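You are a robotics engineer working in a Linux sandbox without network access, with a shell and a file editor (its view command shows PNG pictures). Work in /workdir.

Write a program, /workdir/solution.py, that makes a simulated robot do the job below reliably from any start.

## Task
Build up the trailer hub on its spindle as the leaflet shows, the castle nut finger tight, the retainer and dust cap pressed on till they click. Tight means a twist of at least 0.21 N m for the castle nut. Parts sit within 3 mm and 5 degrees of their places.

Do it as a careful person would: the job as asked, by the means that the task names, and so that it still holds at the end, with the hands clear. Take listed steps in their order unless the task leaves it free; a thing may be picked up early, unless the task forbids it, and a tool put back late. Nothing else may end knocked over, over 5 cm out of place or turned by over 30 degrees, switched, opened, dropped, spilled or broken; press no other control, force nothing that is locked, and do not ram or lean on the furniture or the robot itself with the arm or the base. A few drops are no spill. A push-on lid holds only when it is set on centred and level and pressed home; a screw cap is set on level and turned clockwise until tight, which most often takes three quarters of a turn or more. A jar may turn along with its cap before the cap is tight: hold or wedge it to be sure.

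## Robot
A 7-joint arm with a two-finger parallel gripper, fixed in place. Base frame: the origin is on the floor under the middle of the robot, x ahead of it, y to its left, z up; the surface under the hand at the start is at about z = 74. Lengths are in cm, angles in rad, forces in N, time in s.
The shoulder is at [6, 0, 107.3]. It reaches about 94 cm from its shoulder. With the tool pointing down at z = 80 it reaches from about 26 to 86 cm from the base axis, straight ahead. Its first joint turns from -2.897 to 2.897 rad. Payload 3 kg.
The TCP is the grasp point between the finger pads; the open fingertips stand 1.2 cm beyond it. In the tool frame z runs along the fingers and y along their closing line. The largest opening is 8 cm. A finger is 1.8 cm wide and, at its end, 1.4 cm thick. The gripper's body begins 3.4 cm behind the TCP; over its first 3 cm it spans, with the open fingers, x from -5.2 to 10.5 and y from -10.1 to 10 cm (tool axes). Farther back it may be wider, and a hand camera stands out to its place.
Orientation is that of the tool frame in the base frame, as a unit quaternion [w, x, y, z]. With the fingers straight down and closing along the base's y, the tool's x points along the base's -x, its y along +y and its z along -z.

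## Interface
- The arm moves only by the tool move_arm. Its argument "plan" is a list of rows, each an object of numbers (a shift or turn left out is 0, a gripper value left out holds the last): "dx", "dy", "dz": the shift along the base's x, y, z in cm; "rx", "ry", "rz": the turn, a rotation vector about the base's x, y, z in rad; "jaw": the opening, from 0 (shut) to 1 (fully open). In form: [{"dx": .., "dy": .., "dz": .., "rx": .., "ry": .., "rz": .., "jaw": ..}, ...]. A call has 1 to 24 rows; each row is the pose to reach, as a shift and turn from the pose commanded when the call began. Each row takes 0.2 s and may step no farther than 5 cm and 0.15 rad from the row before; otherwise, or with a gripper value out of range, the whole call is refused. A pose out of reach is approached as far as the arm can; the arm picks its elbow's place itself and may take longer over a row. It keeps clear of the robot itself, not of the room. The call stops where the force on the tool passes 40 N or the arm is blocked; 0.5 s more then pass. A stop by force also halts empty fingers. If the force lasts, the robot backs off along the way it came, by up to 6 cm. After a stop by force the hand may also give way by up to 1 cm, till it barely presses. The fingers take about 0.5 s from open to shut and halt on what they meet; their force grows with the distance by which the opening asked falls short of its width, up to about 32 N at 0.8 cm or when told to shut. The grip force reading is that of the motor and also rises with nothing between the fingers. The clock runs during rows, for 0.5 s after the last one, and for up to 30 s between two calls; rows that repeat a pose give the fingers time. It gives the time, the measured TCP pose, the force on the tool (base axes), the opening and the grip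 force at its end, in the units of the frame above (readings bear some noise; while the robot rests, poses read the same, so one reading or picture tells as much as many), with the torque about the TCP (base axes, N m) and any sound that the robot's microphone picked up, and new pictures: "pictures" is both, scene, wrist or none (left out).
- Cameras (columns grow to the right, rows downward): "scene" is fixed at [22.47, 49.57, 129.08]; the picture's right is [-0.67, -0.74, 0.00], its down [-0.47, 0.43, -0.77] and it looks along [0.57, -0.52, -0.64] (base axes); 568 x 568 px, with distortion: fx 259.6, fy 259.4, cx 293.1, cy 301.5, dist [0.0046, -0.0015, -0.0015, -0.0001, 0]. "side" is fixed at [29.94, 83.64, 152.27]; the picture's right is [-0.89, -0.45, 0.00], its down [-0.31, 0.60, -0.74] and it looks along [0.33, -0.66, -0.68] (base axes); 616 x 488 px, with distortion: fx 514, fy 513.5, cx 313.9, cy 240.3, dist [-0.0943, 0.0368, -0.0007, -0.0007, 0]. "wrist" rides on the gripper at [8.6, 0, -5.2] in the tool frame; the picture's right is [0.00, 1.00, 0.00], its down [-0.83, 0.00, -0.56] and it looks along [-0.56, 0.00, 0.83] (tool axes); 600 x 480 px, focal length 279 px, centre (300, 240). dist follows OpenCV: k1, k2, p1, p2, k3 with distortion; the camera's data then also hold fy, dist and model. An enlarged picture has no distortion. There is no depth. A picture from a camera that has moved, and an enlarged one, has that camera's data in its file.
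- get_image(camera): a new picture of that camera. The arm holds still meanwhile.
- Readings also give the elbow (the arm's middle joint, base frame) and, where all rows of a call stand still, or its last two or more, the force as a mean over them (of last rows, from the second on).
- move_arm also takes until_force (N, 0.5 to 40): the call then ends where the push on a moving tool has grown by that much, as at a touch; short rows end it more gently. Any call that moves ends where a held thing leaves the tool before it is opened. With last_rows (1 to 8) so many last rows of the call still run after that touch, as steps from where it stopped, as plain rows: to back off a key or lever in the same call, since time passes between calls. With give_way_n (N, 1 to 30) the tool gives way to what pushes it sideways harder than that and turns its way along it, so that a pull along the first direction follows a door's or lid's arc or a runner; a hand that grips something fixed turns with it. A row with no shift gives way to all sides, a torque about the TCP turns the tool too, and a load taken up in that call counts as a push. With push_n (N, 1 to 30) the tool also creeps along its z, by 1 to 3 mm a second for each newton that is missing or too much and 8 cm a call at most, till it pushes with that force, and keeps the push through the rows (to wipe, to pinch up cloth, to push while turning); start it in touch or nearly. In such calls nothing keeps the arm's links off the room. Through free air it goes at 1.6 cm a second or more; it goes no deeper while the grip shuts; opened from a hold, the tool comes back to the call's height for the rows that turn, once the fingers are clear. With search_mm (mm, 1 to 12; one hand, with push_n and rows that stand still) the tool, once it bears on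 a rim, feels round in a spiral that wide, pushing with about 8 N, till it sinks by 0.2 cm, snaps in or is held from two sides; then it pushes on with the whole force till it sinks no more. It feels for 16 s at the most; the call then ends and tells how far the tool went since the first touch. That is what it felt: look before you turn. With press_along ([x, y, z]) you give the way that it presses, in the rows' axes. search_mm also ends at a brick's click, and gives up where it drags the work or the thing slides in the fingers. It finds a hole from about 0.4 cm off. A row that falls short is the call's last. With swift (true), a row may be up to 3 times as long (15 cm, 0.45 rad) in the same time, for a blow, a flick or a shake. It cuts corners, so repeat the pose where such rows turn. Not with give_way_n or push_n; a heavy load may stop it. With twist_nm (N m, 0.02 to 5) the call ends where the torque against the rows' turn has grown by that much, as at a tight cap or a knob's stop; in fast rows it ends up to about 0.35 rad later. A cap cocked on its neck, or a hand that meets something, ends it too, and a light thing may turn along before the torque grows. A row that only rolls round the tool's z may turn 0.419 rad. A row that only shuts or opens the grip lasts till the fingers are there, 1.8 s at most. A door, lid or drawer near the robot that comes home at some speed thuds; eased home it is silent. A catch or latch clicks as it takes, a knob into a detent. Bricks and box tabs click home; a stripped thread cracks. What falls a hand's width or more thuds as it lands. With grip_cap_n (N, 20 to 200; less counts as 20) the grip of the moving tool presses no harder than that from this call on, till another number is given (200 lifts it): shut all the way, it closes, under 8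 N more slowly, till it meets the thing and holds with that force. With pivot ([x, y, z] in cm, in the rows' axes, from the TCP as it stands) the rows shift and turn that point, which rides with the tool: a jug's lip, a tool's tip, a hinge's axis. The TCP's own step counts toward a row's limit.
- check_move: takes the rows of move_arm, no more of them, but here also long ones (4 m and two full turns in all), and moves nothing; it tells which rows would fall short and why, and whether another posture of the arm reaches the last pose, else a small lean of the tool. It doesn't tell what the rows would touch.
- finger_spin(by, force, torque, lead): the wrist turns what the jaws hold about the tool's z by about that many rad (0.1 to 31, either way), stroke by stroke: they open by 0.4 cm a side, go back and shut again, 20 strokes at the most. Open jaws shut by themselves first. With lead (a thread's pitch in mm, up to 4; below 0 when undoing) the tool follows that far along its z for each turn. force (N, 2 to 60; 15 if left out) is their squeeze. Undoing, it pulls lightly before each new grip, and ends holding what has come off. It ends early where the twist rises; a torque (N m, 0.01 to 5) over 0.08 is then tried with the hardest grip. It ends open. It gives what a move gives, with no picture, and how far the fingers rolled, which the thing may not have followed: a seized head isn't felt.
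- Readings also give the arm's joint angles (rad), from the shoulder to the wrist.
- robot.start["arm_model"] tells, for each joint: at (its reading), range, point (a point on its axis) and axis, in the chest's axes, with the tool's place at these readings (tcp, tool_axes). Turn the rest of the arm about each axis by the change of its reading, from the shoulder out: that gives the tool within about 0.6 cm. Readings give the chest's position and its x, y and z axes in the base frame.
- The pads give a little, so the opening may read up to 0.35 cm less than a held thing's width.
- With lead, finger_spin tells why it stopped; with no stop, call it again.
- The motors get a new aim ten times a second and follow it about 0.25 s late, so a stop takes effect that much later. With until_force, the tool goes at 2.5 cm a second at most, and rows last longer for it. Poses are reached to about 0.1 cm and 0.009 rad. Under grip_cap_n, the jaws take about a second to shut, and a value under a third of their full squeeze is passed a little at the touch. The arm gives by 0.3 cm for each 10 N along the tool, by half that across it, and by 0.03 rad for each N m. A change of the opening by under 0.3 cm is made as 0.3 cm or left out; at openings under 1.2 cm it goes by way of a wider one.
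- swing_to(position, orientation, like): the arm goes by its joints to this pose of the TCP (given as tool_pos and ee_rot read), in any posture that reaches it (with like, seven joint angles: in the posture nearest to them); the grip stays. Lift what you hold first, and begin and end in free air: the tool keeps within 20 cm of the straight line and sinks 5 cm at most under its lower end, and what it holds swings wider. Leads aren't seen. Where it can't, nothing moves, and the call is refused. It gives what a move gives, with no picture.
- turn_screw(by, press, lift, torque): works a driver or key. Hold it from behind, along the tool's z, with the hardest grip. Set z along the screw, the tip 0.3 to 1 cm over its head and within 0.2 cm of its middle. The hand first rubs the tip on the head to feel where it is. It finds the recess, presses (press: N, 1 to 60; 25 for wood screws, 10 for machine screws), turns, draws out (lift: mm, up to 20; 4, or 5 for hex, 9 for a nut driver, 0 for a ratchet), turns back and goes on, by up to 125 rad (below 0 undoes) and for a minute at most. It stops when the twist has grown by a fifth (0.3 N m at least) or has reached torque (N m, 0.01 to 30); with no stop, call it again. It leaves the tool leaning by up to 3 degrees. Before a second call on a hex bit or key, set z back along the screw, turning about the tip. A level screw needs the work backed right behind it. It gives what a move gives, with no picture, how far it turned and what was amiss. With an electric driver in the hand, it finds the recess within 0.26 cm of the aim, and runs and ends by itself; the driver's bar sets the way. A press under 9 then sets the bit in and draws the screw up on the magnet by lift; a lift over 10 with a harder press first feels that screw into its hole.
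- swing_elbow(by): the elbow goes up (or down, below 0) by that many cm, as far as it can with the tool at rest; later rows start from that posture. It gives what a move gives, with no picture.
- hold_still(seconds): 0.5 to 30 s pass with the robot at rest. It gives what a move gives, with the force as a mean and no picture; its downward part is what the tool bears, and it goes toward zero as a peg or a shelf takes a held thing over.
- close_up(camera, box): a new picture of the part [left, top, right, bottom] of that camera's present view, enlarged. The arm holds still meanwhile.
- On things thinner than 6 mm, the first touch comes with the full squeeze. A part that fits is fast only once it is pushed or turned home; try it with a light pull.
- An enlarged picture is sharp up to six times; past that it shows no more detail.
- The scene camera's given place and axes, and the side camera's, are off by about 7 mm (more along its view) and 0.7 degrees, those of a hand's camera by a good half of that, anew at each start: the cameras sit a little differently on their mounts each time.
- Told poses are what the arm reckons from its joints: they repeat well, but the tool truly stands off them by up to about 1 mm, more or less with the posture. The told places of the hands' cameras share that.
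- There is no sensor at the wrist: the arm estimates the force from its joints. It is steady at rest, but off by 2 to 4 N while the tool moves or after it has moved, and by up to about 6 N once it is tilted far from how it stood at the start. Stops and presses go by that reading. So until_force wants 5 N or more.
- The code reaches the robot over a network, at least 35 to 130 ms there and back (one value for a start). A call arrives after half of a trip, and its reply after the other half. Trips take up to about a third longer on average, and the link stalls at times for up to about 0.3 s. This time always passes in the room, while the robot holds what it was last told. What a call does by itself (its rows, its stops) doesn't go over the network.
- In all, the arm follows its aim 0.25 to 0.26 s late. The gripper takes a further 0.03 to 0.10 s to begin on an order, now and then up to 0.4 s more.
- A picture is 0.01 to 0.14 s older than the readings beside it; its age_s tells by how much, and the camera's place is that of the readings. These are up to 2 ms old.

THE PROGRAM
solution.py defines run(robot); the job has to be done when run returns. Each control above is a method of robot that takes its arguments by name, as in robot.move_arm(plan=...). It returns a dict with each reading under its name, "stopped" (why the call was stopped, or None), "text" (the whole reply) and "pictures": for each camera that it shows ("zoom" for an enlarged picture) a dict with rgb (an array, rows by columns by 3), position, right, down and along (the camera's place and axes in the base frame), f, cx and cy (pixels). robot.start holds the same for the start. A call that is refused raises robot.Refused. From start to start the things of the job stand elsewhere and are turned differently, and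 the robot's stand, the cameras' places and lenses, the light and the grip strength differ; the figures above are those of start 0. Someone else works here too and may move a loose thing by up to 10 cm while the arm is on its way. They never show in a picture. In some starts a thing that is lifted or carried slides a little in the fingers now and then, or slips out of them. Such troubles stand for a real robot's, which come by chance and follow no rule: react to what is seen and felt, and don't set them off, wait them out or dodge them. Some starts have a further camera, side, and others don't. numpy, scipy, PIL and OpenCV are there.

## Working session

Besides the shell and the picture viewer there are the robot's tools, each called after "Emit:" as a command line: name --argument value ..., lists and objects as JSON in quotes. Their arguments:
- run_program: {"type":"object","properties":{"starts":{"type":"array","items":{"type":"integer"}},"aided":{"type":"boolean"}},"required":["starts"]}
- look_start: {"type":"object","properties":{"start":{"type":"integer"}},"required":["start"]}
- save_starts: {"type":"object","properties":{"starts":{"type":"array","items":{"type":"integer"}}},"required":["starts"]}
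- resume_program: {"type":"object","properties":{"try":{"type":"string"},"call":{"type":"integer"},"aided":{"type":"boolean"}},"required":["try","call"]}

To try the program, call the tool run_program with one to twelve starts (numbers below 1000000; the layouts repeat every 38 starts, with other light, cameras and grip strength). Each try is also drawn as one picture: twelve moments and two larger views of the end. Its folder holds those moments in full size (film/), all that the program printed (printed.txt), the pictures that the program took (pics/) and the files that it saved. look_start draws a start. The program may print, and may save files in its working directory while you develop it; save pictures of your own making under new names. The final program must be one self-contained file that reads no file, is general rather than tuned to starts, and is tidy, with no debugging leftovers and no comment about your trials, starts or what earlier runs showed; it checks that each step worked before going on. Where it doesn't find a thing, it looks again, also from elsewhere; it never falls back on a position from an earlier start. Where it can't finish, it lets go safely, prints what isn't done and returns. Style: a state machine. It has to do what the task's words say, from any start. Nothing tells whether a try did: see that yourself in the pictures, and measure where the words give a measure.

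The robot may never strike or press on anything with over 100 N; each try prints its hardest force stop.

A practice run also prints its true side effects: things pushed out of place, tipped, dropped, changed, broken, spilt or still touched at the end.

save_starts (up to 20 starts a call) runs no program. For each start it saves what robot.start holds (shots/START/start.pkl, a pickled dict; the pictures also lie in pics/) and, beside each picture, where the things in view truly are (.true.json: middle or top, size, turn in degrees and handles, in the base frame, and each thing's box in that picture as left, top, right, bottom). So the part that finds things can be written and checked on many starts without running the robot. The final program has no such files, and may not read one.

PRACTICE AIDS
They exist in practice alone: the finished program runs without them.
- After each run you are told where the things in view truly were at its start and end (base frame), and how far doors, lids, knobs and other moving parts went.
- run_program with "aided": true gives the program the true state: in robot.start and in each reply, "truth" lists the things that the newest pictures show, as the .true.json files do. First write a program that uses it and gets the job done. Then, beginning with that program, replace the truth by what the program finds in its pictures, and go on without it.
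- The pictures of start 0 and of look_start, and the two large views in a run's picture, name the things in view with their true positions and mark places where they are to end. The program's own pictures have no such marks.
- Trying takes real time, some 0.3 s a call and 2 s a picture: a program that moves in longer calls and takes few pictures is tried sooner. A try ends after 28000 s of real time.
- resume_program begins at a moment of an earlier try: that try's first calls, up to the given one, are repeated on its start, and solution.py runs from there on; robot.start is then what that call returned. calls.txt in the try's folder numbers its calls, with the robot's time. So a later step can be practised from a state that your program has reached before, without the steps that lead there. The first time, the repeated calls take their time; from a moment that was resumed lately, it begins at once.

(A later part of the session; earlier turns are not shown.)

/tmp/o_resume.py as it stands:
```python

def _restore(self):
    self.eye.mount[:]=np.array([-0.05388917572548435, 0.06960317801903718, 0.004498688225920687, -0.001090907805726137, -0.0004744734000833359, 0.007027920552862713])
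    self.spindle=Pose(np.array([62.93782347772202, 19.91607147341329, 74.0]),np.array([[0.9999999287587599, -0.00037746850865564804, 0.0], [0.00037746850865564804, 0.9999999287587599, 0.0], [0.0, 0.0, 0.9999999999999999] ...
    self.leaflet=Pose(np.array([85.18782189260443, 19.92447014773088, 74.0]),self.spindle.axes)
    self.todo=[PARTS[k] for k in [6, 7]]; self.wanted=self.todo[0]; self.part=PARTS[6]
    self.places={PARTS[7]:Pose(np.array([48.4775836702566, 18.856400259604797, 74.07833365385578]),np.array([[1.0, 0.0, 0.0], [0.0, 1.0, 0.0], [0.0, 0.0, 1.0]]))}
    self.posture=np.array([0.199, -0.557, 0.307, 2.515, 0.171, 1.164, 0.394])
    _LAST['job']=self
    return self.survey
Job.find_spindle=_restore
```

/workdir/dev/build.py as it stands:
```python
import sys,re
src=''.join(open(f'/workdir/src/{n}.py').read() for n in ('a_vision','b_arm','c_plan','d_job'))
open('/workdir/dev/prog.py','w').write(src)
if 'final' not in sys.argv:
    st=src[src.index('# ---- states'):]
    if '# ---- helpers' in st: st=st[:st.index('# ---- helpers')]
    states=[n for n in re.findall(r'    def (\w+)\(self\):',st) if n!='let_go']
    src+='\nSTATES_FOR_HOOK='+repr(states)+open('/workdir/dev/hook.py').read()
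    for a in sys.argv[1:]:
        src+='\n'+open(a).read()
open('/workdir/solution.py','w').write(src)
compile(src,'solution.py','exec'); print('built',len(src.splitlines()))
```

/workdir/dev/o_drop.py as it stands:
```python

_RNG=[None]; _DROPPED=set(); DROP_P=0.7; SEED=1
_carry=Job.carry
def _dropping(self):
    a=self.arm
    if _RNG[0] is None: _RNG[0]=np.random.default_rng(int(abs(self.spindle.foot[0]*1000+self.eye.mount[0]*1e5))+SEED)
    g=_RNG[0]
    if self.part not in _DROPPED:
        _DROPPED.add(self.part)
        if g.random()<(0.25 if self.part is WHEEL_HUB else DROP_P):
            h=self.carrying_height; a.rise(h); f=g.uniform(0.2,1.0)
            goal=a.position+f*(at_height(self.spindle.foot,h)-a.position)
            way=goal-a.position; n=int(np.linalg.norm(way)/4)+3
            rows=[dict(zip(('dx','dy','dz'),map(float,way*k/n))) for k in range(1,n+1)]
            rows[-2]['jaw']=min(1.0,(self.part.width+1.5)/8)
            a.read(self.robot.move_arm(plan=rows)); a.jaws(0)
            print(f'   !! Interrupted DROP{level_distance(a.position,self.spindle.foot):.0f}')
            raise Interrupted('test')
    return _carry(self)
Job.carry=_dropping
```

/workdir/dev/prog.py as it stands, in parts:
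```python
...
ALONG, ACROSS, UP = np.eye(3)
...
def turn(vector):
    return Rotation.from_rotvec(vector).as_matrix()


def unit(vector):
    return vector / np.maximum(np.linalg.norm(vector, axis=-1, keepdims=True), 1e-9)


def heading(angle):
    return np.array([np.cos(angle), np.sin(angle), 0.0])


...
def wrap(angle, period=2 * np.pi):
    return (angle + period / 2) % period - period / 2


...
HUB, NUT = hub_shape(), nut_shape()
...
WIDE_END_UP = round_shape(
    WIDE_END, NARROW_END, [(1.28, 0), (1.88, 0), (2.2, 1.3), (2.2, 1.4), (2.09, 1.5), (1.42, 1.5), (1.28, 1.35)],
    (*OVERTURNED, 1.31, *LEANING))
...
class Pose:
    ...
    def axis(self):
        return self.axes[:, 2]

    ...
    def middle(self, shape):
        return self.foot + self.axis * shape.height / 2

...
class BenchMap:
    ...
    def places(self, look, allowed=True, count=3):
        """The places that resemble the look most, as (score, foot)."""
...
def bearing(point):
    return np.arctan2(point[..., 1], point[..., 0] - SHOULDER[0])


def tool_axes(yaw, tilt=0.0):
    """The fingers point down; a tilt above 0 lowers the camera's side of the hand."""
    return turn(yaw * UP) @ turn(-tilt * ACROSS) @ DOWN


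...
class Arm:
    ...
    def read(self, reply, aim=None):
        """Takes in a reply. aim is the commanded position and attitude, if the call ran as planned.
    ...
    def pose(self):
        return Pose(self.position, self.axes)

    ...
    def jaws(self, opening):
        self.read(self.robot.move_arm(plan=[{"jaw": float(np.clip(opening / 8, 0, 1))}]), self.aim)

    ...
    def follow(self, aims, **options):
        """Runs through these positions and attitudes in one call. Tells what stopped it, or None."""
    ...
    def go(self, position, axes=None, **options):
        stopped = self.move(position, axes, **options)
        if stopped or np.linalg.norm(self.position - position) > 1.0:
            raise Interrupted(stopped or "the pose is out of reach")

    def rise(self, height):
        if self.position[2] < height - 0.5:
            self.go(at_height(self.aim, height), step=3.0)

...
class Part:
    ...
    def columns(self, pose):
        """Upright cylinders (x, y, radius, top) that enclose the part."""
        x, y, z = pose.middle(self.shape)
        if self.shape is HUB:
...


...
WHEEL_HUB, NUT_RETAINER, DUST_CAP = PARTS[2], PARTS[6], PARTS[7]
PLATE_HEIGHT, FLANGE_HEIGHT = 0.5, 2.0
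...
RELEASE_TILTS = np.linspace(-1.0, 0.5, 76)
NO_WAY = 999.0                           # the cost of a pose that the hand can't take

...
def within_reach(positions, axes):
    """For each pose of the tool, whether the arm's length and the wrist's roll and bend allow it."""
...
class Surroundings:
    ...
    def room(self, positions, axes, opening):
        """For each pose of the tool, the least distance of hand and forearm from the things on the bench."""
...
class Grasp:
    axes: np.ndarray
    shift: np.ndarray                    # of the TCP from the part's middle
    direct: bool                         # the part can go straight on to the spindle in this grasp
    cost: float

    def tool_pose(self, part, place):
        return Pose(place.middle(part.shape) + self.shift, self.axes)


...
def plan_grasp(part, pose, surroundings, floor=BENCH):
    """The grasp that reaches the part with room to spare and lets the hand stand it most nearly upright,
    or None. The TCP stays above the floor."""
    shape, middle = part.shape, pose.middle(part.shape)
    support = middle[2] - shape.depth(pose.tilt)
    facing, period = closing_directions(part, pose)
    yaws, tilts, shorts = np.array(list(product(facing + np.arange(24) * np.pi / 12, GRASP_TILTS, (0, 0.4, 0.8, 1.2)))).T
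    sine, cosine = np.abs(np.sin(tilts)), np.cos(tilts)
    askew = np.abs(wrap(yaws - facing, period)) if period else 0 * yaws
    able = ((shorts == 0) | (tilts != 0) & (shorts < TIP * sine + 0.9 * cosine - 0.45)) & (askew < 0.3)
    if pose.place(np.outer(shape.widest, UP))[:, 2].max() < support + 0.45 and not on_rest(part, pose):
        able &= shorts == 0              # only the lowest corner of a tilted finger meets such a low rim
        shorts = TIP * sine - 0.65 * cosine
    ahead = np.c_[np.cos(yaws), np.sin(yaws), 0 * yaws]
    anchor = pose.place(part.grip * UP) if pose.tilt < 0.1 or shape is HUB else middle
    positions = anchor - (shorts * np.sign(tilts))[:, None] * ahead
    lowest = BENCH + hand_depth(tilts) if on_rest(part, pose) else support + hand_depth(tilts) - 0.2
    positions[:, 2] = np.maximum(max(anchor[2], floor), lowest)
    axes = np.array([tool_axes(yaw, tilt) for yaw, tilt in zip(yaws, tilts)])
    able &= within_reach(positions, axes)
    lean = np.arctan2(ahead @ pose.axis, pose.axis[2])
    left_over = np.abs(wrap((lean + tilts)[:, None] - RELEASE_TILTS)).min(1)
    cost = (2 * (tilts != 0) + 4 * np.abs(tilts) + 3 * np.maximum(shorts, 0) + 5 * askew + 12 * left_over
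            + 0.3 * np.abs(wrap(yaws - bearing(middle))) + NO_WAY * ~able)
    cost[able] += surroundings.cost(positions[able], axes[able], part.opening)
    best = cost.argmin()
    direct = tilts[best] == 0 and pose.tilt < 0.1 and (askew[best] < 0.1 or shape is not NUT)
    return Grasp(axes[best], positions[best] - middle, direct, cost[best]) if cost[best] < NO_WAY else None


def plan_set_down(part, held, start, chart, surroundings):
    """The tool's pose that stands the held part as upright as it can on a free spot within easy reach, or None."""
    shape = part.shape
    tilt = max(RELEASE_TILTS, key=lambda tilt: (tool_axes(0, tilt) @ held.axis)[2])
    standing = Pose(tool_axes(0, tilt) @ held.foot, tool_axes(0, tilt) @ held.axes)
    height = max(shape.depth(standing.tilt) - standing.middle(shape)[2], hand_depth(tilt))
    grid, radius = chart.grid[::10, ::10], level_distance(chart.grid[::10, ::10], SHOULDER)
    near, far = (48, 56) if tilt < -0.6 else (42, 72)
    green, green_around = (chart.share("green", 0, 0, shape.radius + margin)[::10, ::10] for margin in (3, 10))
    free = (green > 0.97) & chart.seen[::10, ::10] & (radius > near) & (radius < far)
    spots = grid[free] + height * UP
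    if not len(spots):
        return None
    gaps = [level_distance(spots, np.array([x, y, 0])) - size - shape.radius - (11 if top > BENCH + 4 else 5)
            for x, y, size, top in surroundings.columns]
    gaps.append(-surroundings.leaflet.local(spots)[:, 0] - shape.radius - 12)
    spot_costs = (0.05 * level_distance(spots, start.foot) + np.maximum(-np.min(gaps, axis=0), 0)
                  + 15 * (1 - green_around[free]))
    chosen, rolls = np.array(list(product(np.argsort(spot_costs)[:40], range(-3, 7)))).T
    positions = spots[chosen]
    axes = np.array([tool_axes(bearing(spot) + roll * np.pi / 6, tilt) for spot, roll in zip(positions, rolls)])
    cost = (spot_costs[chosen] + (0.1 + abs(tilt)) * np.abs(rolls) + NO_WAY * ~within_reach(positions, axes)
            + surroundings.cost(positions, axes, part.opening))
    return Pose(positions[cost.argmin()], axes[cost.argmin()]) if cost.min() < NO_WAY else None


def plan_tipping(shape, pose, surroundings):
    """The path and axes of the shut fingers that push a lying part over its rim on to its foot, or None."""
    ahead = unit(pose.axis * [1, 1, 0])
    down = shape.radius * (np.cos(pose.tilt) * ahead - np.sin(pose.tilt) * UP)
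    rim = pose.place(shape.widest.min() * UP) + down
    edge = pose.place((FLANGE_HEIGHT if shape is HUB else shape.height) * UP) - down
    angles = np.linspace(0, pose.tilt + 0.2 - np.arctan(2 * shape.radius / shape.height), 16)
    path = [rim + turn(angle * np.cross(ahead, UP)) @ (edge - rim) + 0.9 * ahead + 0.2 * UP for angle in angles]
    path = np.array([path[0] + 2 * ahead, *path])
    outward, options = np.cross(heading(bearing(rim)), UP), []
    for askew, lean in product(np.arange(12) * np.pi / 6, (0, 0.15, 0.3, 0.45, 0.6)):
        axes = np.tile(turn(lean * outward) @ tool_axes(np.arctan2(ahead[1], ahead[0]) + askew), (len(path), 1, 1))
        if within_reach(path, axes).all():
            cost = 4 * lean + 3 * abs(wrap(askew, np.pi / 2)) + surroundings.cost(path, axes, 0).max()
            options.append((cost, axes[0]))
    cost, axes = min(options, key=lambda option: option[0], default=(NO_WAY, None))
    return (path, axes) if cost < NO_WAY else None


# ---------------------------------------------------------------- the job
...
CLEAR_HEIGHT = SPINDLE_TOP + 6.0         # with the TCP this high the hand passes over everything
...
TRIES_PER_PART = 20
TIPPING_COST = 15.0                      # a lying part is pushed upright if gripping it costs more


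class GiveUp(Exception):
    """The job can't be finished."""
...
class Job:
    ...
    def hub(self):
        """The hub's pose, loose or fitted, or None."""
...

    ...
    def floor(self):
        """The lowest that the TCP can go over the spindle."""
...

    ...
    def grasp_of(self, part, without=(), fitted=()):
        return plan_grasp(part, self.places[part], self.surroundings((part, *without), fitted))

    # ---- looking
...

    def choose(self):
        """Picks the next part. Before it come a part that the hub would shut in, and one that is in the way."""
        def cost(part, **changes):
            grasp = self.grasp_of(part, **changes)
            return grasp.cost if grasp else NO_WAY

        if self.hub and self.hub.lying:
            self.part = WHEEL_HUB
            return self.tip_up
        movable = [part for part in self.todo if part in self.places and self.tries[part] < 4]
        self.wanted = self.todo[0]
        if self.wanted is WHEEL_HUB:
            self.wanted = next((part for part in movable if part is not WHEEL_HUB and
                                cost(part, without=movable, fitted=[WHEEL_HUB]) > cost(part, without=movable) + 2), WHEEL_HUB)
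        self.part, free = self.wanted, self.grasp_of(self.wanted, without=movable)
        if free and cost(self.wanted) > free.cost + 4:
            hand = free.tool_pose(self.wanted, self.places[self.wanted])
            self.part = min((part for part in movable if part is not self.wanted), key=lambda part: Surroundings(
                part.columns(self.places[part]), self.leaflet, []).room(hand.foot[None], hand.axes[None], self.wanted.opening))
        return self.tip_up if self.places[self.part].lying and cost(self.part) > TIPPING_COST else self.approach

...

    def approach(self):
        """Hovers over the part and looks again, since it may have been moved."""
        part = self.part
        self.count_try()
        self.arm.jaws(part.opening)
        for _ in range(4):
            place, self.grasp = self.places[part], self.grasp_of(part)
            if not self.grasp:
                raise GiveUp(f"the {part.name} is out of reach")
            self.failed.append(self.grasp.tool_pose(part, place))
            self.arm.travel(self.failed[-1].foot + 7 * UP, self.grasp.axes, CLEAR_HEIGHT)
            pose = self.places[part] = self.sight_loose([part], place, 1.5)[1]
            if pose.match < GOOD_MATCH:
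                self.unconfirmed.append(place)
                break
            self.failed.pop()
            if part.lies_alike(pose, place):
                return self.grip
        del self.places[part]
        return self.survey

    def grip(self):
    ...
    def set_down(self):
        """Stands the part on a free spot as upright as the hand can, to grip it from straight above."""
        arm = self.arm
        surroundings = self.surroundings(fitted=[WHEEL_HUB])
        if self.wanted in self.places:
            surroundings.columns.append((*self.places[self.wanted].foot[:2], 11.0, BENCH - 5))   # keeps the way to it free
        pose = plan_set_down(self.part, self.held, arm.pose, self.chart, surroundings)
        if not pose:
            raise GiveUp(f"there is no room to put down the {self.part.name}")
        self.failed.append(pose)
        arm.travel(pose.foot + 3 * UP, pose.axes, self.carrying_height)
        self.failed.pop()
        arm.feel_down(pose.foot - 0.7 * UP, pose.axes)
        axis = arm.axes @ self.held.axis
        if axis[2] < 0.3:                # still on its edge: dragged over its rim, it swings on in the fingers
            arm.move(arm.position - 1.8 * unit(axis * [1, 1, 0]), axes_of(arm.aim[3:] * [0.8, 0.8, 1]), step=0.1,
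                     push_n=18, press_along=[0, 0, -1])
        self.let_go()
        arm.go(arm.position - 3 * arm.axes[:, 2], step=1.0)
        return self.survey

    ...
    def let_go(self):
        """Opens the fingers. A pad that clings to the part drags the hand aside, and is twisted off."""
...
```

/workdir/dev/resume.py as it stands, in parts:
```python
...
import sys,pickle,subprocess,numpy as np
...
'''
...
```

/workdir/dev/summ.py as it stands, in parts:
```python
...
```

```bash
cd /workdir && grep -v "choose" runs/058_start43/dev.txt | head -40 | cut -c1-170
```

```text
[1] t=None survey nut retainer p [62.97 19.88 94.14] op 5.57
    fit[2] RETAINER [84.42 12.85 74.  ] tilt 0.0 m 0.33 err [ 0.12 -0.55 -1.08] true tilt 90
    fit[3] RETAINER [84.63 12.66 74.01] tilt 0.0 m 0.21 err [ 0.33 -0.74 -1.07] true tilt 90
    fallen[3] RETAINER [84.17 12.77 75.7 ] tilt 89.3 m 0.76 err [-0.23 -0.12  0.11] true tilt 90
    leaflet [22.25  0.    0.  ]
[6] t=785.6 tip_up nut retainer p [ 38.95  19.89 109.94] op 5.57
[13] t=809.4 survey nut retainer p [84.09 12.99 93.15] op 5.57
    fit[5] RETAINER [83.2  10.43 74.23] tilt 0.0 m 0.69 err [-0.5  -0.07  0.25] true tilt 180
[16] t=812.6 approach nut retainer p [ 38.91  19.91 109.97] op 5.57
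    fit[6] RETAINER [83.52 10.42 74.03] tilt 0.0 m 0.60 err [-0.18 -0.08  0.05] true tilt 180
    fallen[6] RETAINER [83.52 10.42 75.07] tilt 179.8 m 0.99 err [-0.18 -0.08  0.05] true tilt 180
    fit[7] RETAINER [83.51 10.43 74.04] tilt 0.0 m 0.61 err [-0.19 -0.07  0.06] true tilt 180
    fallen[7] RETAINER [83.52 10.43 75.07] tilt 180.0 m 0.99 err [-0.18 -0.07  0.05] true tilt 180
    grasp roll 0.00 tilt 0.33 shift [-0.4  -0.05  0.7 ] cost 32.8 direct False
[24] t=841.9 grip nut retainer p [83.07 10.32 82.21] op 5.28
    fit[8] RETAINER [83.51 10.43 74.98] tilt 180.0 m 0.96 err [-0.19 -0.07 -0.04] true tilt 180
      28 move_arm {'until_force': 6.0} p [83.13, 10.38, 75.43] F [2.2, -1.4, 1.4] op 5.28 {"row 7: touch; the commanded pose now lies on the row's line, as far 
[30] t=871.4 set_down nut retainer p [83.09 10.41 77.39] op 3.19 held [-0.21 -0.    0.55] [0.32 0.   0.95]
      34 move_arm {'until_force': 6.0} p [48.44, 34.82, 76.47] F [0.2, -1.9, 1.6] op 3.19 {"row 14: touch; the commanded pose now lies on the row's line, as far
      35 move_arm {'push_n': 18, 'press_along': [0, 0, -1]} p [50.23, 35.86, 75.61] F [4.8, -2.5, 10.7] op 3.13 {}
[38] t=889.4 survey nut retainer p [51.41 37.26 77.25] op 5.63
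    fit[10] RETAINER [49.49 35.3  74.05] tilt 0.0 m 0.79 err [-0.11 -0.2   0.07] true tilt 0
[42] t=894.4 approach nut retainer p [ 38.99  19.89 109.95] op 5.63
    fit[11] RETAINER [49.52 35.4  74.  ] tilt 0.0 m 0.91 err [-0.08 -0.1   0.02] true tilt 0
    grasp roll 0.00 tilt -0.00 shift [0.   0.   0.83] cost 0.0 direct True
[46] t=900.0 grip nut retainer p [49.55 35.27 82.47] op 5.34
    fit[12] RETAINER [49.53 35.4  73.98] tilt 0.0 m 0.96 err [-0.07 -0.1   0.  ] true tilt 0
[52] t=908.5 carry nut retainer p [49.56 35.4  77.4 ] op 3.13 held [-0.01  0.    1.36] [-0. -0. -1.]
    fit[13] RETAINER [62.97 19.88 90.68] tilt 0.2 m 0.99 err [-0.13 -0.12 -0.1 ] true tilt 0
[55] t=912.5 put_on nut retainer p [62.96 19.86 92.13] op 3.13 held [-0.01  0.02  1.45] [-0.  0. -1.]
      57 move_arm {'until_force': 6} p [62.91, 19.91, 88.95] F [-0.8, -1.3, 0.7] op 3.13 {"row 6: touch; the commanded pose now lies on the row's line, as far 
[57] t=916.6 press nut retainer p [62.91 19.91 88.95] op 3.13 held [-0.01  0.02  1.45] [-0.  0. -1.]
      58 move_arm {'push_n': 10, 'give_way_n': 3} p [62.93, 19.92, 88.92] F [-1.9, -1.1, 10.1] op 3.13 {}
      59 move_arm {'push_n': 20, 'give_way_n': 3} p [62.94, 19.92, 88.82] F [-1.6, -1.3, 19.1] op 3.13 {}
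      60 move_arm {'push_n': 30, 'give_way_n': 3} p [62.9, 19.9, 88.65] F [-1.5, -2.1, 30.3] op 3.1 {'heard': 'snap'}
      61 move_arm {'push_n': 1, 'give_way_n': 3} p [62.9, 19.9, 88.66] F [3.0, 0.6, 0.5] op 3.1 {}
[61] t=925.4 release nut retainer p [62.9  19.9  88.66] op 3.1 held [-0.01  0.02  1.45] [-0.  0. -1.]
[63] t=927.6 inspect nut retainer p [62.82 19.83 88.55] op 5.6
    fit[14] RETAINER [62.85 19.9  87.47] tilt 0.2 m 0.94 err [-0.15 -0.1  -0.01] true tilt 0
[66] t=929.7 survey nut retainer p [62.86 19.92 94.03] op 5.6
```

```bash
cd /workdir && for s in 51 52 53; do echo == $s; grep -n "DROP\|left the tool'\|40 N\|recover" runs/055_start$s/dev.txt | grep -v Interrupted.stopped | cut -c1-140; done; cat runs/055_start53/printed.txt | tail -5; ls runs/055_start53
```

```text
== 51
80:   !! Interrupted DROP11
81:[131] t=213.0 recover outer bearing p [56.59 -9.18 92.11] op 0.0 held [ 0.02 -0.    1.8 ] [ 0.  0. -1.]
117:   !! Interrupted DROP9
118:[193] t=302.6 recover castle nut p [64.28 -8.76 92.11] op 0.0 held [ 0.02 -0.    1.83] [ 0.  0. -1.]
154:   !! Interrupted DROP6
155:[258] t=532.1 recover nut retainer p [65.99 -4.78 92.13] op 0.0 held [-0.01  0.    1.36] [ 0. -0. -1.]
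212:   !! Interrupted DROP15
213:[356] t=710.9 recover dust cap p [ 54.29 -12.65  92.5 ] op 0.0 held [-0.03 -0.01  2.39] [-0.  0. -1.]
== 52
99:   !! Interrupted DROP0
100:[172] t=283.7 recover outer bearing p [62.92 19.99 92.05] op 0.0 held [0.04 0.   1.82] [ 0. -0. -1.]
131:      221 move_arm {} p [56.03, 24.14, 92.12] F [0.0, 1.3, -2.5] op 0.0 {'row 10: the held thing left the tool', 'heard': 'thud'}
133:[221] t=402.1 recover outer bearing p [56.03 24.14 92.12] op 0.0 held [0.02 0.   0.11] [ 0.48 -0.    0.88]
185:   !! Interrupted DROP11
186:[308] t=590.5 recover spindle washer p [58.42 10.08 92.08] op 0.0 held [-0.02 -0.    1.26] [ 0.  0. -1.]
210:   !! Interrupted DROP7
211:[349] t=651.3 recover castle nut p [55.84 22.31 92.18] op 0.0 held [-0.01 -0.    1.79] [-0.  0. -1.]
231:      388 move_arm {} p [47.82, 34.86, 90.26] F [1.3, -0.7, -1.8] op 0.0 {'row 5: the held thing left the tool'}
233:[388] t=709.2 recover castle nut p [47.82 34.86 90.26] op 0.0 held [ 0.03 -0.    1.78] [-0.  0. -1.]
243:      404 move_arm {} p [47.83, 34.94, 92.14] F [0.8, -0.6, -3.2] op 0.0 {'row 5: the held thing left the tool', 'heard': 'thud'}
245:[404] t=731.3 recover castle nut p [47.83 34.94 92.14] op 0.0 held [ 0.   -0.    1.77] [-0.  0. -1.]
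255:      420 move_arm {} p [48.28, 35.18, 92.14] F [2.3, 0.4, -1.7] op 0.0 {'row 5: the held thing left the tool', 'heard': 'thud'}
257:[420] t=753.5 recover castle nut p [48.28 35.18 92.14] op 0.0 held [ 0.03 -0.    1.85] [ 0.  0. -1.]
302:   !! Interrupted DROP20
303:[489] t=985.0 recover dust cap p [47.37  7.63 92.55] op 0.0 held [-0.02 -0.    2.41] [ 0.  0. -1.]
== 53
42:   !! Interrupted DROP10
43:[63] t=95.4 recover inner bearing p [68.97 27.73 92.09] op 0.0 held [0.04 0.   1.21] [ 0. -0. -1.]
76:   !! Interrupted DROP7
77:[125] t=196.3 recover wheel hub p [56.27 20.61 96.43] op 0.0 held [ 0.   -0.    6.33] [-0.  0. -1.]
87:      140 move_arm {} p [54.2, 21.07, 91.77] F [0.9, 1.9, -1.9] op 0.0 {'row 4: the held thing left the tool'}
89:[140] t=224.4 recover wheel hub p [54.2  21.07 91.77] op 0.0 held [0.02 0.01 6.34] [-0. -0. -1.]
113:   !! Interrupted DROP5
114:[181] t=292.7 recover outer bearing p [60.44 16.23 92.02] op 0.0 held [-0.  -0.   1.8] [ 0.  0. -1.]
137:      213 move_arm {'push_n': 18, 'press_along': [0, 0, -1]} p [47.1, 32.75, 75.49] F [-2.6, 3.0, -0.9] op 1.34 {'row 14: the force on t
149:      231 move_arm {} p [39.75, 35.25, 77.97] F [0.2, 1.1, -1.2] op 0.0 {'row 3: the held thing left the tool'}
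151:[231] t=427.0 recover outer bearing p [39.75 35.25 77.97] op 0.0 held [-0.62 -0.02  0.45] [ 0.84  0.02 -0.55]
175:   !! Interrupted DROP5
176:[272] t=484.8 recover spindle washer p [62.11 15.08 92.08] op 0.0 held [ 0.07 -0.    0.97] [ 0.  0. -1.]
203:      317 move_arm {'until_force': 6.0} p [43.99, 22.36, 75.22] F [-0.8, 1.0, 0.4] op 5.77 {'row 6: the force on the tool passed its lim
232:   !! Interrupted DROP10
233:[374] t=662.3 recover castle nut p [64.53 29.93 92.13] op 0.0 held [0.01 0.   1.83] [-0. -0. -1.]
292:      469 move_arm {} p [70.75, -2.73, 79.27] F [-0.9, 2.1, -2.3] op 0.0 {'row 1: the held thing left the tool'}
293:[469] t=934.7 recover dust cap p [70.75 -2.73 79.27] op 0.0 held [ 0.02 -0.    2.41] [ 0.  0. -1.]
The hub is built up.
END t 985.2 calls 501 pictures 130 cpu 182
calls.txt
dev.txt
film
film.png
log.pkl
pics
printed.txt
solution.py
```

```bash
cd /workdir && sed -n 125,165p runs/055_start53/dev.txt | grep -v choose | cut -c1-200; echo; sed -n 176,215p runs/055_start53/dev.txt | grep -v choose | cut -c1-170; grep -h "press_along" runs/055*/dev.txt | cut -c1-200
```

```text
    fit[60] WIDE_END_UP [45.7  -2.63 74.01] tilt 0.0 m 0.17 err [-0.4   0.17  0.06] true tilt 0
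    fallen[60] WIDE_END_UP [45.93 -2.65 75.68] tilt 179.9 m 0.97 err [-0.17  0.15  0.23] true tilt 0
[198] t=327.5 approach outer bearing p [ 38.99  20.02 109.99] op 6.69
    fit[61] WIDE_END_UP [46.04 -2.77 74.01] tilt 0.0 m 0.54 err [-0.06  0.03  0.06] true tilt 0
    fallen[61] WIDE_END_UP [46.03 -2.76 75.52] tilt 180.0 m 0.99 err [-0.07  0.04  0.07] true tilt 0
    grasp roll -0.52 tilt 0.42 shift [ 0.09 -0.06  0.51] cost 24.5 direct False
[202] t=342.6 grip outer bearing p [45.96 -2.68 82.45] op 6.38
    fit[62] WIDE_END_UP [46.04 -2.77 75.5 ] tilt 180.0 m 0.99 err [-0.06  0.03  0.05] true tilt 0
      206 move_arm {'until_force': 6.0} p [46.12, -2.81, 75.49] F [-1.4, 1.6, 1.0] op 6.38 {"row 7: touch; the commanded pose now lies on the row's line, as far 
[208] t=364.2 set_down outer bearing p [46.12 -2.85 77.41] op 4.28 held [ 0.08 -0.   -0.05] [0.4  0.   0.92]
      212 move_arm {'until_force': 6.0} p [46.12, 31.92, 76.38] F [-3.2, 1.3, -1.7] op 4.28 {"row 14: touch; the commanded pose now lies on the row's line, as far
      213 move_arm {'push_n': 18, 'press_along': [0, 0, -1]} p [47.1, 32.75, 75.49] F [-2.6, 3.0, -0.9] op 1.34 {'row 14: the force on the tool passed its limit at 40 N (the readings
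[215] t=380.9 survey outer bearing p [48.94 34.1  77.36] op 6.69
    fit[64] WIDE_END_UP [39.7  35.35 73.98] tilt 0.0 m 0.15 err [-0.1   0.05 -1.27] true tilt 105
    fit[65] WIDE_END_UP [39.67 35.48 74.01] tilt 0.0 m 0.16 err [-0.13  0.18 -1.24] true tilt 105
    fallen[65] WIDE_END_UP [40.4  35.57 75.83] tilt 75.1 m 0.88 err [-0.04 -0.07  0.02] true tilt 105
[221] t=390.8 approach outer bearing p [ 39.02  20.05 110.  ] op 6.69
    fit[66] WIDE_END_UP [40.38 35.46 74.05] tilt 0.0 m 0.19 err [ 0.58  0.16 -1.2 ] true tilt 105
    fallen[66] WIDE_END_UP [40.43 35.6  75.78] tilt 75.2 m 0.99 err [-0.01 -0.04 -0.03] true tilt 105
    grasp roll -0.31 tilt 0.33 shift [0. 0. 0.] cost 3.4 direct False
[225] t=404.1 grip outer bearing p [39.72 35.27 83.01] op 6.38
    fit[67] WIDE_END_UP [40.42 35.58 75.78] tilt 76.0 m 0.93 err [-0.02 -0.05 -0.04] true tilt 105
      231 move_arm {} p [39.75, 35.25, 77.97] F [0.2, 1.1, -1.2] op 0.0 {'row 3: the held thing left the tool'}
   !! Interrupted stopped in row 3: the held thing left the tool; the commanded pose is now the measured one
[231] t=427.0 recover outer bearing p [39.75 35.25 77.97] op 0.0 held [-0.62 -0.02  0.45] [ 0.84  0.02 -0.55]
[233] t=430.2 survey outer bearing p [39.69 35.29 93.1 ] op 6.69
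    fit[69] NUT [41.01 35.17 74.  ] tilt 0.0 m 0.22 
    fit[70] WIDE_END_UP [41.15 35.33 74.04] tilt 0.0 m 0.95 
[237] t=432.5 approach outer bearing p [ 38.93  20.02 110.03] op 6.69
    fit[71] WIDE_END_UP [41.19 35.3  73.99] tilt 0.0 m 0.92 
    grasp roll 0.00 tilt -0.00 shift [0.   0.   1.05] cost 0.0 direct True
[241] t=438.7 grip outer bearing p [41.15 35.29 82.84] op 6.41
    fit[72] WIDE_END_UP [41.2  35.32 73.99] tilt 0.0 m 0.92 
[247] t=447.5 carry outer bearing p [41.23 35.34 77.77] op 4.26 held [-0.04  0.    1.75] [-0. -0. -1.]
    fit[73] WIDE_END_UP [62.99 20.02 90.32] tilt 0.2 m 0.96 err [-0.01  0.02 -0.03] true tilt 180
[250] t=451.2 put_on outer bearing p [63.  20.  92.1] op 4.26 held [0.01 0.03 1.78] [-0. -0. -1.]
[252] t=456.4 release outer bearing p [62.99 20.04 87.61] op 4.26 held [0.01 0.03 1.78] [-0. -0. -1.]
[254] t=458.4 inspect outer bearing p [62.99 20.04 87.61] op 6.66

[272] t=484.8 recover spindle washer p [62.11 15.08 92.08] op 0.0 held [ 0.07 -0.    0.97] [ 0.  0. -1.]
[274] t=486.7 inspect spindle washer p [62.09 15.1  93.1 ] op 6.08
    fit[78] WASHER [63.08 19.95 86.41] tilt 0.9 m 0.32 err [ 1.48  9.35 12.46] true tilt 0
    fit[79] WASHER [61.97 19.92 86.49] tilt 18.6 m 0.51 err [ 0.4   9.28 12.53] true tilt 0
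    fit[80] WASHER [63.07 19.95 86.04] tilt 1.3 m 0.43 err [ 1.47  9.36 12.09] true tilt 0
    fit[81] WASHER [62.73 19.64 85.63] tilt 17.2 m 0.68 err [ 1.18  9.03 11.68] true tilt 0
    fit[82] WASHER [63.04 20.02 85.99] tilt 1.4 m 0.41 err [ 1.44  9.41 12.04] true tilt 0
    fit[83] WASHER [62.29 20.99 87.2 ] tilt 1.9 m 0.52 err [ 0.7  10.39 13.25] true tilt 0
[283] t=511.8 survey spindle washer p [62.99 20.08 94.12] op 6.08
    fit[85] WASHER [61.53 10.6  74.03] tilt 0.0 m 0.91 err [-0.07 -0.    0.08] true tilt 0
[287] t=524.2 approach spindle washer p [ 39.07  19.99 110.03] op 6.08
    fit[86] WASHER [61.61 10.49 73.98] tilt 0.0 m 0.86 err [ 0.01 -0.11  0.03] true tilt 0
    grasp roll 1.31 tilt 0.42 shift [0.01 0.1  1.11] cost 6.8 direct False
[291] t=532.2 grip spindle washer p [61.52 10.68 82.25] op 5.77
    fit[87] WASHER [61.62 10.49 73.96] tilt 0.0 m 0.96 err [ 0.02 -0.11  0.01] true tilt 0
      295 move_arm {'until_force': 6.0} p [61.65, 10.58, 75.45] F [0.4, 0.4, 0.6] op 5.77 {"row 6: touch; the commanded pose now lies on the row's line, as far 
[297] t=541.5 set_down spindle washer p [61.58 10.59 77.42] op 3.56 held [0.69 0.   1.32] [-0.41 -0.   -0.91]
      301 move_arm {'until_force': 6.0} p [43.68, 22.17, 75.46] F [0.1, 0.5, 0.6] op 3.56 {"row 15: touch; the commanded pose now lies on the row's line, as far
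[304] t=554.8 survey spindle washer p [42.54 21.42 78.16] op 6.05
    fit[89] WASHER [43.95 22.41 74.04] tilt 0.0 m 0.81 err [-0.05  0.01  0.09] true tilt 0
[309] t=561.9 approach spindle washer p [ 38.89  19.98 110.03] op 6.05
    fit[90] WASHER [43.96 22.37 74.01] tilt 0.0 m 0.91 err [-0.04 -0.03  0.06] true tilt 0
    grasp roll 0.00 tilt -0.00 shift [0.   0.   0.85] cost 0.0 direct True
[313] t=568.1 grip spindle washer p [43.94 22.37 82.05] op 5.77
    fit[91] WASHER [43.96 22.36 73.99] tilt 0.0 m 0.95 err [-0.04 -0.04  0.04] true tilt 0
      317 move_arm {'until_force': 6.0} p [43.99, 22.36, 75.22] F [-0.8, 1.0, 0.4] op 5.77 {'row 6: the force on the tool passed its limit at 40 N (the readings 
[319] t=577.5 carry spindle washer p [43.99 22.38 77.19] op 3.58 held [ 0.03 -0.    1.23] [ 0.  0. -1.]
    fit[92] WASHER [62.89 19.99 90.83] tilt 0.3 m 0.93 err [-0.11 -0.   -0.02] true tilt 0
[322] t=581.0 put_on spindle washer p [62.95 20.   92.05] op 3.58 held [0.06 0.02 1.22] [ 0.  0. -1.]
      324 move_arm {'until_force': 6} p [63.11, 20.03, 88.28] F [-0.8, 0.2, -0.3] op 3.58 {"row 5: touch; the commanded pose now lies on the row's line, as far 
    fit[93] WASHER [63.06 20.03 87.04] tilt 0.5 m 0.93 err [-0.04 -0.07 -0.01] true tilt 0
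      327 move_arm {'until_force': 7} p [63.03, 20.02, 88.16] F [-0.8, 0.4, -1.6] op 3.58 {"row 6: touch; the commanded pose now lies on the row's line, as far 
    fit[94] WASHER [63.03 20.05 87.02] tilt 6.4 m 0.88 err [-0.06  0.06 -0.03] true tilt 7
[330] t=594.1 release spindle washer p [62.89 20.01 87.73] op 3.58 held [-0.    0.03  1.14] [-0.12 -0.   -0.99]
[332] t=596.0 inspect spindle washer p [62.89 20.01 87.73] op 6.08
    fit[95] WASHER [62.95 20.03 85.74] tilt 0.3 m 0.97 err [-0.05 -0.07 -0.01] true tilt 0
[335] t=598.2 survey spindle washer p [62.94 20.08 94.1 ] op 6.08
      243 move_arm {'push_n': 18, 'press_along': [0, 0, -1]} p [41.77, 43.83, 76.27] F [-3.3, -1.4, 16.4] op 4.22 {}
      213 move_arm {'push_n': 18, 'press_along': [0, 0, -1]} p [47.1, 32.75, 75.49] F [-2.6, 3.0, -0.9] op 1.34 {'row 14: the force on the tool passed its limit at 40 N (the readings
```

```bash
cd /workdir && python - <<'EOF'
p='src/c_plan.py'; s=open(p).read()
s=s.replace('''    direct: bool                         # the part can go straight on to the spindle in this grasp
    cost: float
''','''    cost: float
    direct: bool = False                 # the part can go straight on to the spindle in this grasp
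    stroke: tuple = ()                   # or it isn't gripped at all, but tipped up along these further shifts
''')
s=s.replace("return Grasp(axes[best], positions[best] - middle, direct, cost[best]) if cost[best] < NO_WAY else None",
            "return Grasp(axes[best], positions[best] - middle, cost[best], direct)")
s=s.replace('''    """The grasp that reaches the part with room to spare and lets the hand stand it most nearly upright,
    or None. The TCP stays above the floor."""''','''    """The grasp that reaches the part with room to spare and lets the hand stand it most nearly upright.
    The TCP stays above the floor."""''')
old=s[s.index('def plan_tipping'):]
s=s.replace(old,'')
new='''def plan_tipping(shape, pose, surroundings):
    """The stroke of the shut fingers that pushes a lying part over its rim on to its foot."""
    ahead = unit(pose.axis * [1, 1, 0])
    down = shape.radius * (np.cos(pose.tilt) * ahead - np.sin(pose.tilt) * UP)
    rim = pose.place(shape.widest.min() * UP) + down
    edge = pose.place((FLANGE_HEIGHT if shape is HUB else shape.height) * UP) - down
    angles = np.linspace(0, pose.tilt + 0.2 - np.arctan(2 * shape.radius / shape.height), 16)
    path = [rim + turn(angle * np.cross(ahead, UP)) @ (edge - rim) + 0.9 * ahead + 0.2 * UP for angle in angles]
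    path = np.array([path[0] + 2 * ahead, *path])
    outward, options = np.cross(heading(bearing(rim)), UP), []
    for askew, lean in product(np.arange(12) * np.pi / 6, (0, 0.15, 0.3, 0.45, 0.6)):
        axes = np.tile(turn(lean * outward) @ tool_axes(np.arctan2(ahead[1], ahead[0]) + askew), (len(path), 1, 1))
        cost = (TIPPING_COST + 4 * lean + 3 * abs(wrap(askew, np.pi / 2))
                + (surroundings.cost(path, axes, 0) + NO_WAY * ~within_reach(path, axes)).max())
        options.append(Grasp(axes[0], path[0] - pose.middle(shape), cost, stroke=tuple(path[1:] - path[0])))
    return min(options, key=lambda grasp: grasp.cost)


'''
s=s.replace('def plan_set_down',new+'def plan_set_down').rstrip()+'\n'
s=s.replace("NO_WAY = 999.0 ","TIPPING_COST = 12.0                      # of pushing a lying part upright instead of gripping it\nNO_WAY = 999.0 ")
open(p,'w').write(s)

p='src/d_job.py'; s=open(p).read()
s=s.replace("TIPPING_COST = 15.0                      # a lying part is pushed upright if gripping it costs more\n","")
s=s.replace('''        return plan_grasp(part, self.places[part], self.surroundings((part, *without), fitted))
''','''        """The cheapest way to get at the loose part."""
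        place, surroundings = self.places[part], self.surroundings((part, *without), fitted)
        options = [plan_tipping(part.shape, place, surroundings)] if place.lying else []
        if not (place.lying and part is WHEEL_HUB):
            options.append(plan_grasp(part, place, surroundings))
        return min(options, key=lambda grasp: grasp.cost)
''')
old=s[s.index('    def choose(self):'):s.index('    def approach(self):')]
new='''    def choose(self):
        """Picks the next part. Before it come a part that the hub would shut in, and one that is in the way."""
        def shut_in(part):
            return self.grasp_of(part, movable, [WHEEL_HUB]).cost > self.grasp_of(part, movable).cost + 2

        def room_left_by(part):
            alone = Surroundings(part.columns(self.places[part]), self.leaflet, [])
            return alone.room(hand.foot[None], hand.axes[None], self.wanted.opening)

        movable = [part for part in self.todo if part in self.places and self.tries[part] < 4]
        self.wanted = WHEEL_HUB if self.hub and self.hub.lying else self.todo[0]
        if self.wanted is WHEEL_HUB and not self.hub.lying:
            self.wanted = next((part for part in movable if part is not WHEEL_HUB and shut_in(part)), WHEEL_HUB)
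        self.part, free = self.wanted, self.grasp_of(self.wanted, movable)
        if free.cost < min(self.grasp_of(self.wanted).cost - 4, NO_WAY):
            hand = free.tool_pose(self.wanted, self.places[self.wanted])
            self.part = min((part for part in movable if part is not self.wanted), key=room_left_by)
        return self.approach

'''
s=s.replace(old,new)
s=s.replace('''            if not self.grasp:
                raise GiveUp(f"the {part.name} is out of reach")''','''            if self.grasp.cost >= NO_WAY:
                raise GiveUp(f"the {part.name} is out of reach")''')
s=s.replace('''                return self.grip
        del self.places[part]
        return self.survey
''','''                return self.tip_up if self.grasp.stroke else self.grip
        del self.places[part]
        return self.survey

    def tip_up(self):
        """Pushes a part that lies on its side back on to its foot."""
        arm, start = self.arm, self.grasp.tool_pose(self.part, self.places.pop(self.part))
        self.failed.append(start)
        arm.jaws(0)
        arm.go(start.foot, start.axes, step=0.5, until_force=8)
        arm.follow([np.r_[start.foot + shift, arm.aim[3:]] for shift in self.grasp.stroke], until_force=25)
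        arm.rise(CLEAR_HEIGHT)
        self.let_go()
        return self.survey
''')
s=s.replace('''        if not self.grasp:
            raise GiveUp(f"the {part.name} sits''','''        if self.grasp.cost >= NO_WAY:
            raise GiveUp(f"the {part.name} sits''')
s=s.replace('''        if axis[2] < 0.3:                # still on its edge: dragged over its rim, it swings on in the fingers
''','''        if axis[2] < 0.3 and self.part.shape is not WIDE_END_UP:
            # It would fall back from its edge. Dragged over its rim, it swings on in the fingers.
''')
open(p,'w').write(s)
EOF
python dev/resume.py 055_start43 388 survey; grep -n "Grasp(" dev/*.py src/*.py | grep -v prog.py
```

```text
built 1582
src/c_plan.py:198:    return Grasp(axes[best], positions[best] - middle, cost[best], direct)
src/c_plan.py:215:        options.append(Grasp(axes[0], path[0] - pose.middle(shape), cost, stroke=tuple(path[1:] - path[0])))
```

Emit:
resume_program --try "055_start43" --call 388 --aided true

```text
start 43: the program ran to its end; ended at 930 s after 88 calls; force stops 0; side effects: none; picture: runs/059_start43/film.png
truly, at the start (base frame, cm): grease seal middle [57.5, 43.0, 74.4], turned -35.0 degrees; taper bearing middle [74.3, 48.7, 74.7], turned 77.0 degrees; wheel hub middle [72.7, 35.6, 78.0], turned 163.0 degrees; taper bearing middle [47.2, 4.4, 74.8], turned 101.0 degrees; spindle washer middle [56.7, -8.6, 75.7], turned 71.0 degrees; castle nut middle [60.9, -19.3, 74.9], turned 131.0 degrees; nut retainer middle [80.3, 10.0, 74.5], turned 47.0 degrees; dust cap middle [48.6, 19.0, 75.6], turned -47.0 degrees; washer rest middle [56.7, -8.6, 74.8], turned -19.0 degrees
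truly, at the end (base frame, cm): wheel hub middle [63.0, 19.9, 82.4], turned 109.0 degrees; spindle washer middle [63.0, 20.0, 85.9], turned 111.0 degrees; castle nut middle [63.0, 20.0, 86.9], turned 158.0 degrees; nut retainer middle [63.0, 20.0, 88.0], turned 21.0 degrees; dust cap middle [63.0, 19.9, 87.4], turned -52.0 degrees; leaflet middle [95.4, 11.1, 87.3], turned -87.0 degrees
The hub is built up.
END t 930.1 calls 88 pictures 20 cpu 27
```

```bash
cd /workdir && grep -v "choose" runs/059_start43/dev.txt | head -22 | cut -c1-150; python dev/resume.py 056_start40 77 survey
```

```text
[1] t=None survey nut retainer p [62.97 19.88 94.14] op 5.57
    fit[2] RETAINER [84.37 12.86 74.  ] tilt 0.0 m 0.23 err [ 0.07 -0.54 -1.08] true tilt 90
    fit[3] RETAINER [84.52 12.88 74.01] tilt 0.0 m 0.34 err [ 0.22 -0.52 -1.07] true tilt 90
    fallen[3] RETAINER [83.86 13.82 75.7 ] tilt 90.1 m 0.94 err [-0.33 -0.09  0.1 ] true tilt 90
    leaflet [22.25  0.    0.  ]
[6] t=785.6 approach nut retainer p [ 39.    19.88 109.97] op 5.57
    fit[4] RETAINER [84.56 12.9  74.01] tilt 0.0 m 0.21 err [ 0.26 -0.5  -1.07] true tilt 90
    fallen[4] RETAINER [84.08 13.8  75.59] tilt 89.9 m 0.85 err [-0.12 -0.11 -0.  ] true tilt 90
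    grasp roll 0.09 tilt 0.45 shift [ 0.73 -3.34  1.83] cost 28.7 direct False
[10] t=803.1 tip_up nut retainer p [84.61  9.99 84.42] op 5.28
[15] t=822.1 survey nut retainer p [84.09 13.56 92.85] op 5.57
    fit[6] RETAINER [83.62 16.37 74.01] tilt 0.0 m 0.90 err [-0.18 -0.13  0.03] true tilt 0
[18] t=825.3 approach nut retainer p [ 38.99  19.86 109.96] op 5.57
    fit[7] RETAINER [83.7  16.37 73.95] tilt 0.0 m 0.90 err [-0.1  -0.13 -0.03] true tilt 0
    grasp roll -0.26 tilt 0.22 shift [-0.4   0.02  0.83] cost 7.1 direct False
[22] t=832.3 grip nut retainer p [83.25 16.4  82.4 ] op 5.28
    fit[8] RETAINER [83.66 16.39 73.9 ] tilt 0.0 m 0.97 err [-0.14 -0.11 -0.08] true tilt 0
[28] t=841.6 set_down nut retainer p [83.24 16.49 77.34] op 3.19 held [-0.05  0.    1.52] [-0.22 -0.   -0.98]
      32 move_arm {'until_force': 6.0} p [68.39, -0.34, 75.38] F [0.7, -1.2, 1.0] op 3.19 {"row 15: touch; the commanded pose now lies on the row's li
[35] t=854.3 survey nut retainer p [67.63 -0.4  78.24] op 5.6
    fit[10] RETAINER [68.74 -0.37 74.06] tilt 0.0 m 0.91 err [-0.26 -0.07  0.08] true tilt 0
[39] t=858.6 approach nut retainer p [ 38.9   19.93 109.95] op 5.6
built 1582
```

```bash
cd /workdir && wc -l runs/056_start40/calls.txt; head -2 runs/056_start40/calls.txt; tail -1 runs/056_start40/calls.txt
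```

```text
378 runs/056_start40/calls.txt
1 0.1 s get_image
2 0.2 s get_image
378 730.9 s move_arm
```

Emit:
resume_program --try "042_start40" --call 122 --aided true

```text
start 40: the program ran to its end; ended at 618 s after 202 calls; force stops 0; side effects: none; picture: runs/060_start40/film.png
truly, at the start (base frame, cm): grease seal middle [55.1, 32.2, 74.4], turned 101.0 degrees; taper bearing middle [62.5, 47.6, 74.7], turned -86.0 degrees; wheel hub middle [76.5, 46.9, 78.0], turned -140.0 degrees; taper bearing middle [70.5, 10.1, 74.8], turned 80.0 degrees; spindle washer middle [52.8, 9.9, 75.7], turned 76.0 degrees; castle nut middle [85.8, 24.8, 74.9], turned 39.0 degrees; nut retainer middle [83.3, 14.3, 74.5], turned -83.0 degrees; dust cap middle [58.4, 40.2, 75.6], turned 18.0 degrees; washer rest middle [52.8, 9.9, 74.8], turned -14.0 degrees
truly, at the end (base frame, cm): grease seal middle [68.0, 30.0, 78.2], turned 96.0 degrees; taper bearing middle [68.0, 30.0, 79.5], turned -90.0 degrees; wheel hub middle [68.0, 30.0, 82.4], turned -155.0 degrees; taper bearing middle [67.9, 30.0, 85.0], turned 90.0 degrees; spindle washer middle [68.0, 30.0, 85.9], turned 116.0 degrees; castle nut middle [68.0, 30.0, 86.9], turned 46.0 degrees; dust cap middle [68.0, 30.0, 87.4], turned 82.0 degrees; leaflet middle [99.6, 31.5, 87.3], turned -90.0 degrees; washer rest middle [52.8, 9.9, 74.8], turned -14.0 degrees
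The hub is built up.
END t 618.3 calls 202 pictures 46 cpu 51
```

```bash
cd /workdir && python dev/summ.py 060; grep -v "choose" runs/060_start40/dev.txt | head -14 | cut -c1-150;  grep -v "choose" runs/060_start40/dev.txt | tail -32 | cut -c1-150
```

```text
060_start40 8tip_up:whehub 27set_down:whehub !LEFT 124recover:casnut snap30 snap10 | The hub is built up. t 618.3 calls 202 pictures 46 cpu 51
[1] t=None survey inner bearing p [67.4  49.78 96.07] op 8.0
    fit[2] HUB [80.86 39.85 74.  ] tilt 0.0 m 0.11 err [-1.44  0.95 -0.4 ] true tilt 120
    leaflet [21.75  0.    0.  ]
[4] t=175.8 approach wheel hub p [ 43.99  30.04 109.91] op 8.0
    fit[3] HUB [81.36 38.71 74.01] tilt 0.0 m 0.07 err [-0.94 -0.19 -0.39] true tilt 120
    fallen[3] HUB [80.15 41.7  80.35] tilt 119.6 m 0.94 err [-0.03  0.04 -0.02] true tilt 120
    grasp roll -1.34 tilt 0.05 shift [ 2.57 -3.35  6.58] cost 13.8 direct False
[8] t=184.0 tip_up wheel hub p [84.77 35.58 92.  ] op 7.7
[13] t=214.2 survey wheel hub p [74.53 49.01 93.09] op 8.0
    fit[5] HUB [77.32 48.86 74.03] tilt 0.0 m 0.93 err [ 0.02 -0.04  0.03] true tilt 0
[17] t=218.2 approach wheel hub p [ 44.04  29.95 109.98] op 8.0
    fit[6] HUB [77.34 48.89 73.97] tilt 0.0 m 0.95 err [ 0.04 -0.01 -0.03] true tilt 0
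    grasp roll -0.01 tilt 0.42 shift [0.  0.  2.3] cost 3.7 direct False
[21] t=227.4 grip wheel hub p [77.31 48.84 87.3 ] op 7.7
[157] t=553.0 grip nut retainer p [83.08 14.33 82.46] op 5.22
    fit[38] RETAINER [83.18 14.21 73.94] tilt 0.0 m 0.92 err [-0.12 -0.09 -0.04] true tilt 0
[163] t=562.0 carry nut retainer p [83.22 14.18 77.31] op 3.18 held [ 0.01 -0.    1.37] [-0.  0. -1.]
    fit[39] RETAINER [67.96 29.96 90.71] tilt 0.4 m 0.99 err [-0.05 -0.03 -0.07] true tilt 0
[166] t=565.5 put_on nut retainer p [67.96 30.   92.09] op 3.18 held [ 0.03 -0.03  1.38] [-0.  0. -1.]
      168 move_arm {'until_force': 6} p [68.0, 29.96, 88.9] F [0.9, -1.8, 2.0] op 3.18 {"row 6: touch; the commanded pose now lies on the row's line, 
[168] t=570.2 press nut retainer p [68.   29.96 88.9 ] op 3.18 held [ 0.03 -0.03  1.38] [-0.  0. -1.]
      169 move_arm {'push_n': 10, 'give_way_n': 3} p [68.0, 29.95, 88.89] F [0.5, -1.5, 9.8] op 3.18 {}
      170 move_arm {'push_n': 20, 'give_way_n': 3} p [68.0, 29.96, 88.88] F [0.2, -2.4, 19.7] op 3.18 {}
      171 move_arm {'push_n': 30, 'give_way_n': 3} p [67.95, 29.96, 88.7] F [-1.2, -3.2, 29.4] op 3.18 {'heard': 'snap'}
      172 move_arm {'push_n': 1, 'give_way_n': 3} p [67.96, 29.96, 88.7] F [1.9, -1.6, 1.3] op 3.18 {}
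[172] t=578.7 release nut retainer p [67.96 29.96 88.7 ] op 3.18 held [ 0.03 -0.03  1.38] [-0.  0. -1.]
[174] t=580.6 inspect nut retainer p [67.96 29.96 88.7 ] op 5.58
    fit[40] RETAINER [67.92 29.94 87.46] tilt 0.1 m 0.94 err [-0.08 -0.06 -0.02] true tilt 0
[177] t=582.7 survey nut retainer p [67.95 29.95 94.11] op 5.58
[179] t=585.4 approach dust cap p [ 43.98  29.99 109.99] op 5.58
    fit[42] CAP [58.32 40.15 73.96] tilt 0.0 m 0.98 err [-0.08 -0.05 -0.04] true tilt 0
    grasp roll -1.31 tilt -0.00 shift [0.  0.  0.8] cost 0.4 direct True
[183] t=590.5 grip dust cap p [58.25 40.15 83.51] op 6.68
    fit[43] CAP [58.32 40.16 73.93] tilt 0.0 m 0.98 err [-0.08 -0.04 -0.07] true tilt 0
[189] t=599.1 carry dust cap p [58.3  40.16 78.28] op 4.61 held [ 0.05 -0.01  2.4 ] [ 0.  0. -1.]
    fit[44] CAP [67.91 29.92 90.07] tilt 0.4 m 0.96 err [-0.   -0.08 -0.13] true tilt 0
[192] t=603.4 put_on dust cap p [67.93 29.94 92.49] op 4.61 held [ 0.04 -0.    2.42] [ 0.  0. -1.]
[194] t=608.7 press dust cap p [68.01 30.01 88.47] op 4.61 held [ 0.04 -0.    2.42] [ 0.  0. -1.]
      195 move_arm {'push_n': 10, 'give_way_n': 3} p [67.98, 30.02, 88.12] F [0.4, -0.4, 9.7] op 4.61 {'heard': 'snap'}
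      196 move_arm {'push_n': 1, 'give_way_n': 3} p [67.97, 30.01, 88.12] F [3.8, 1.5, 0.9] op 4.61 {}
[196] t=613.0 release dust cap p [67.97 30.01 88.12] op 4.61 held [ 0.04 -0.    2.42] [ 0.  0. -1.]
[198] t=614.6 inspect dust cap p [68.01 30.01 88.18] op 7.01
    fit[45] CAP [67.91 29.98 85.75] tilt 0.0 m 0.92 err [-0.09 -0.02 -0.05] true tilt 0
[201] t=616.7 finish dust cap p [67.99 29.93 94.16] op 7.01
The hub is built up.
END t 618.3 calls 202 pictures 46 cpu 51
```

```bash
cd /workdir && python dev/build.py dev/o_drop.py
```

```text
built 1591
```

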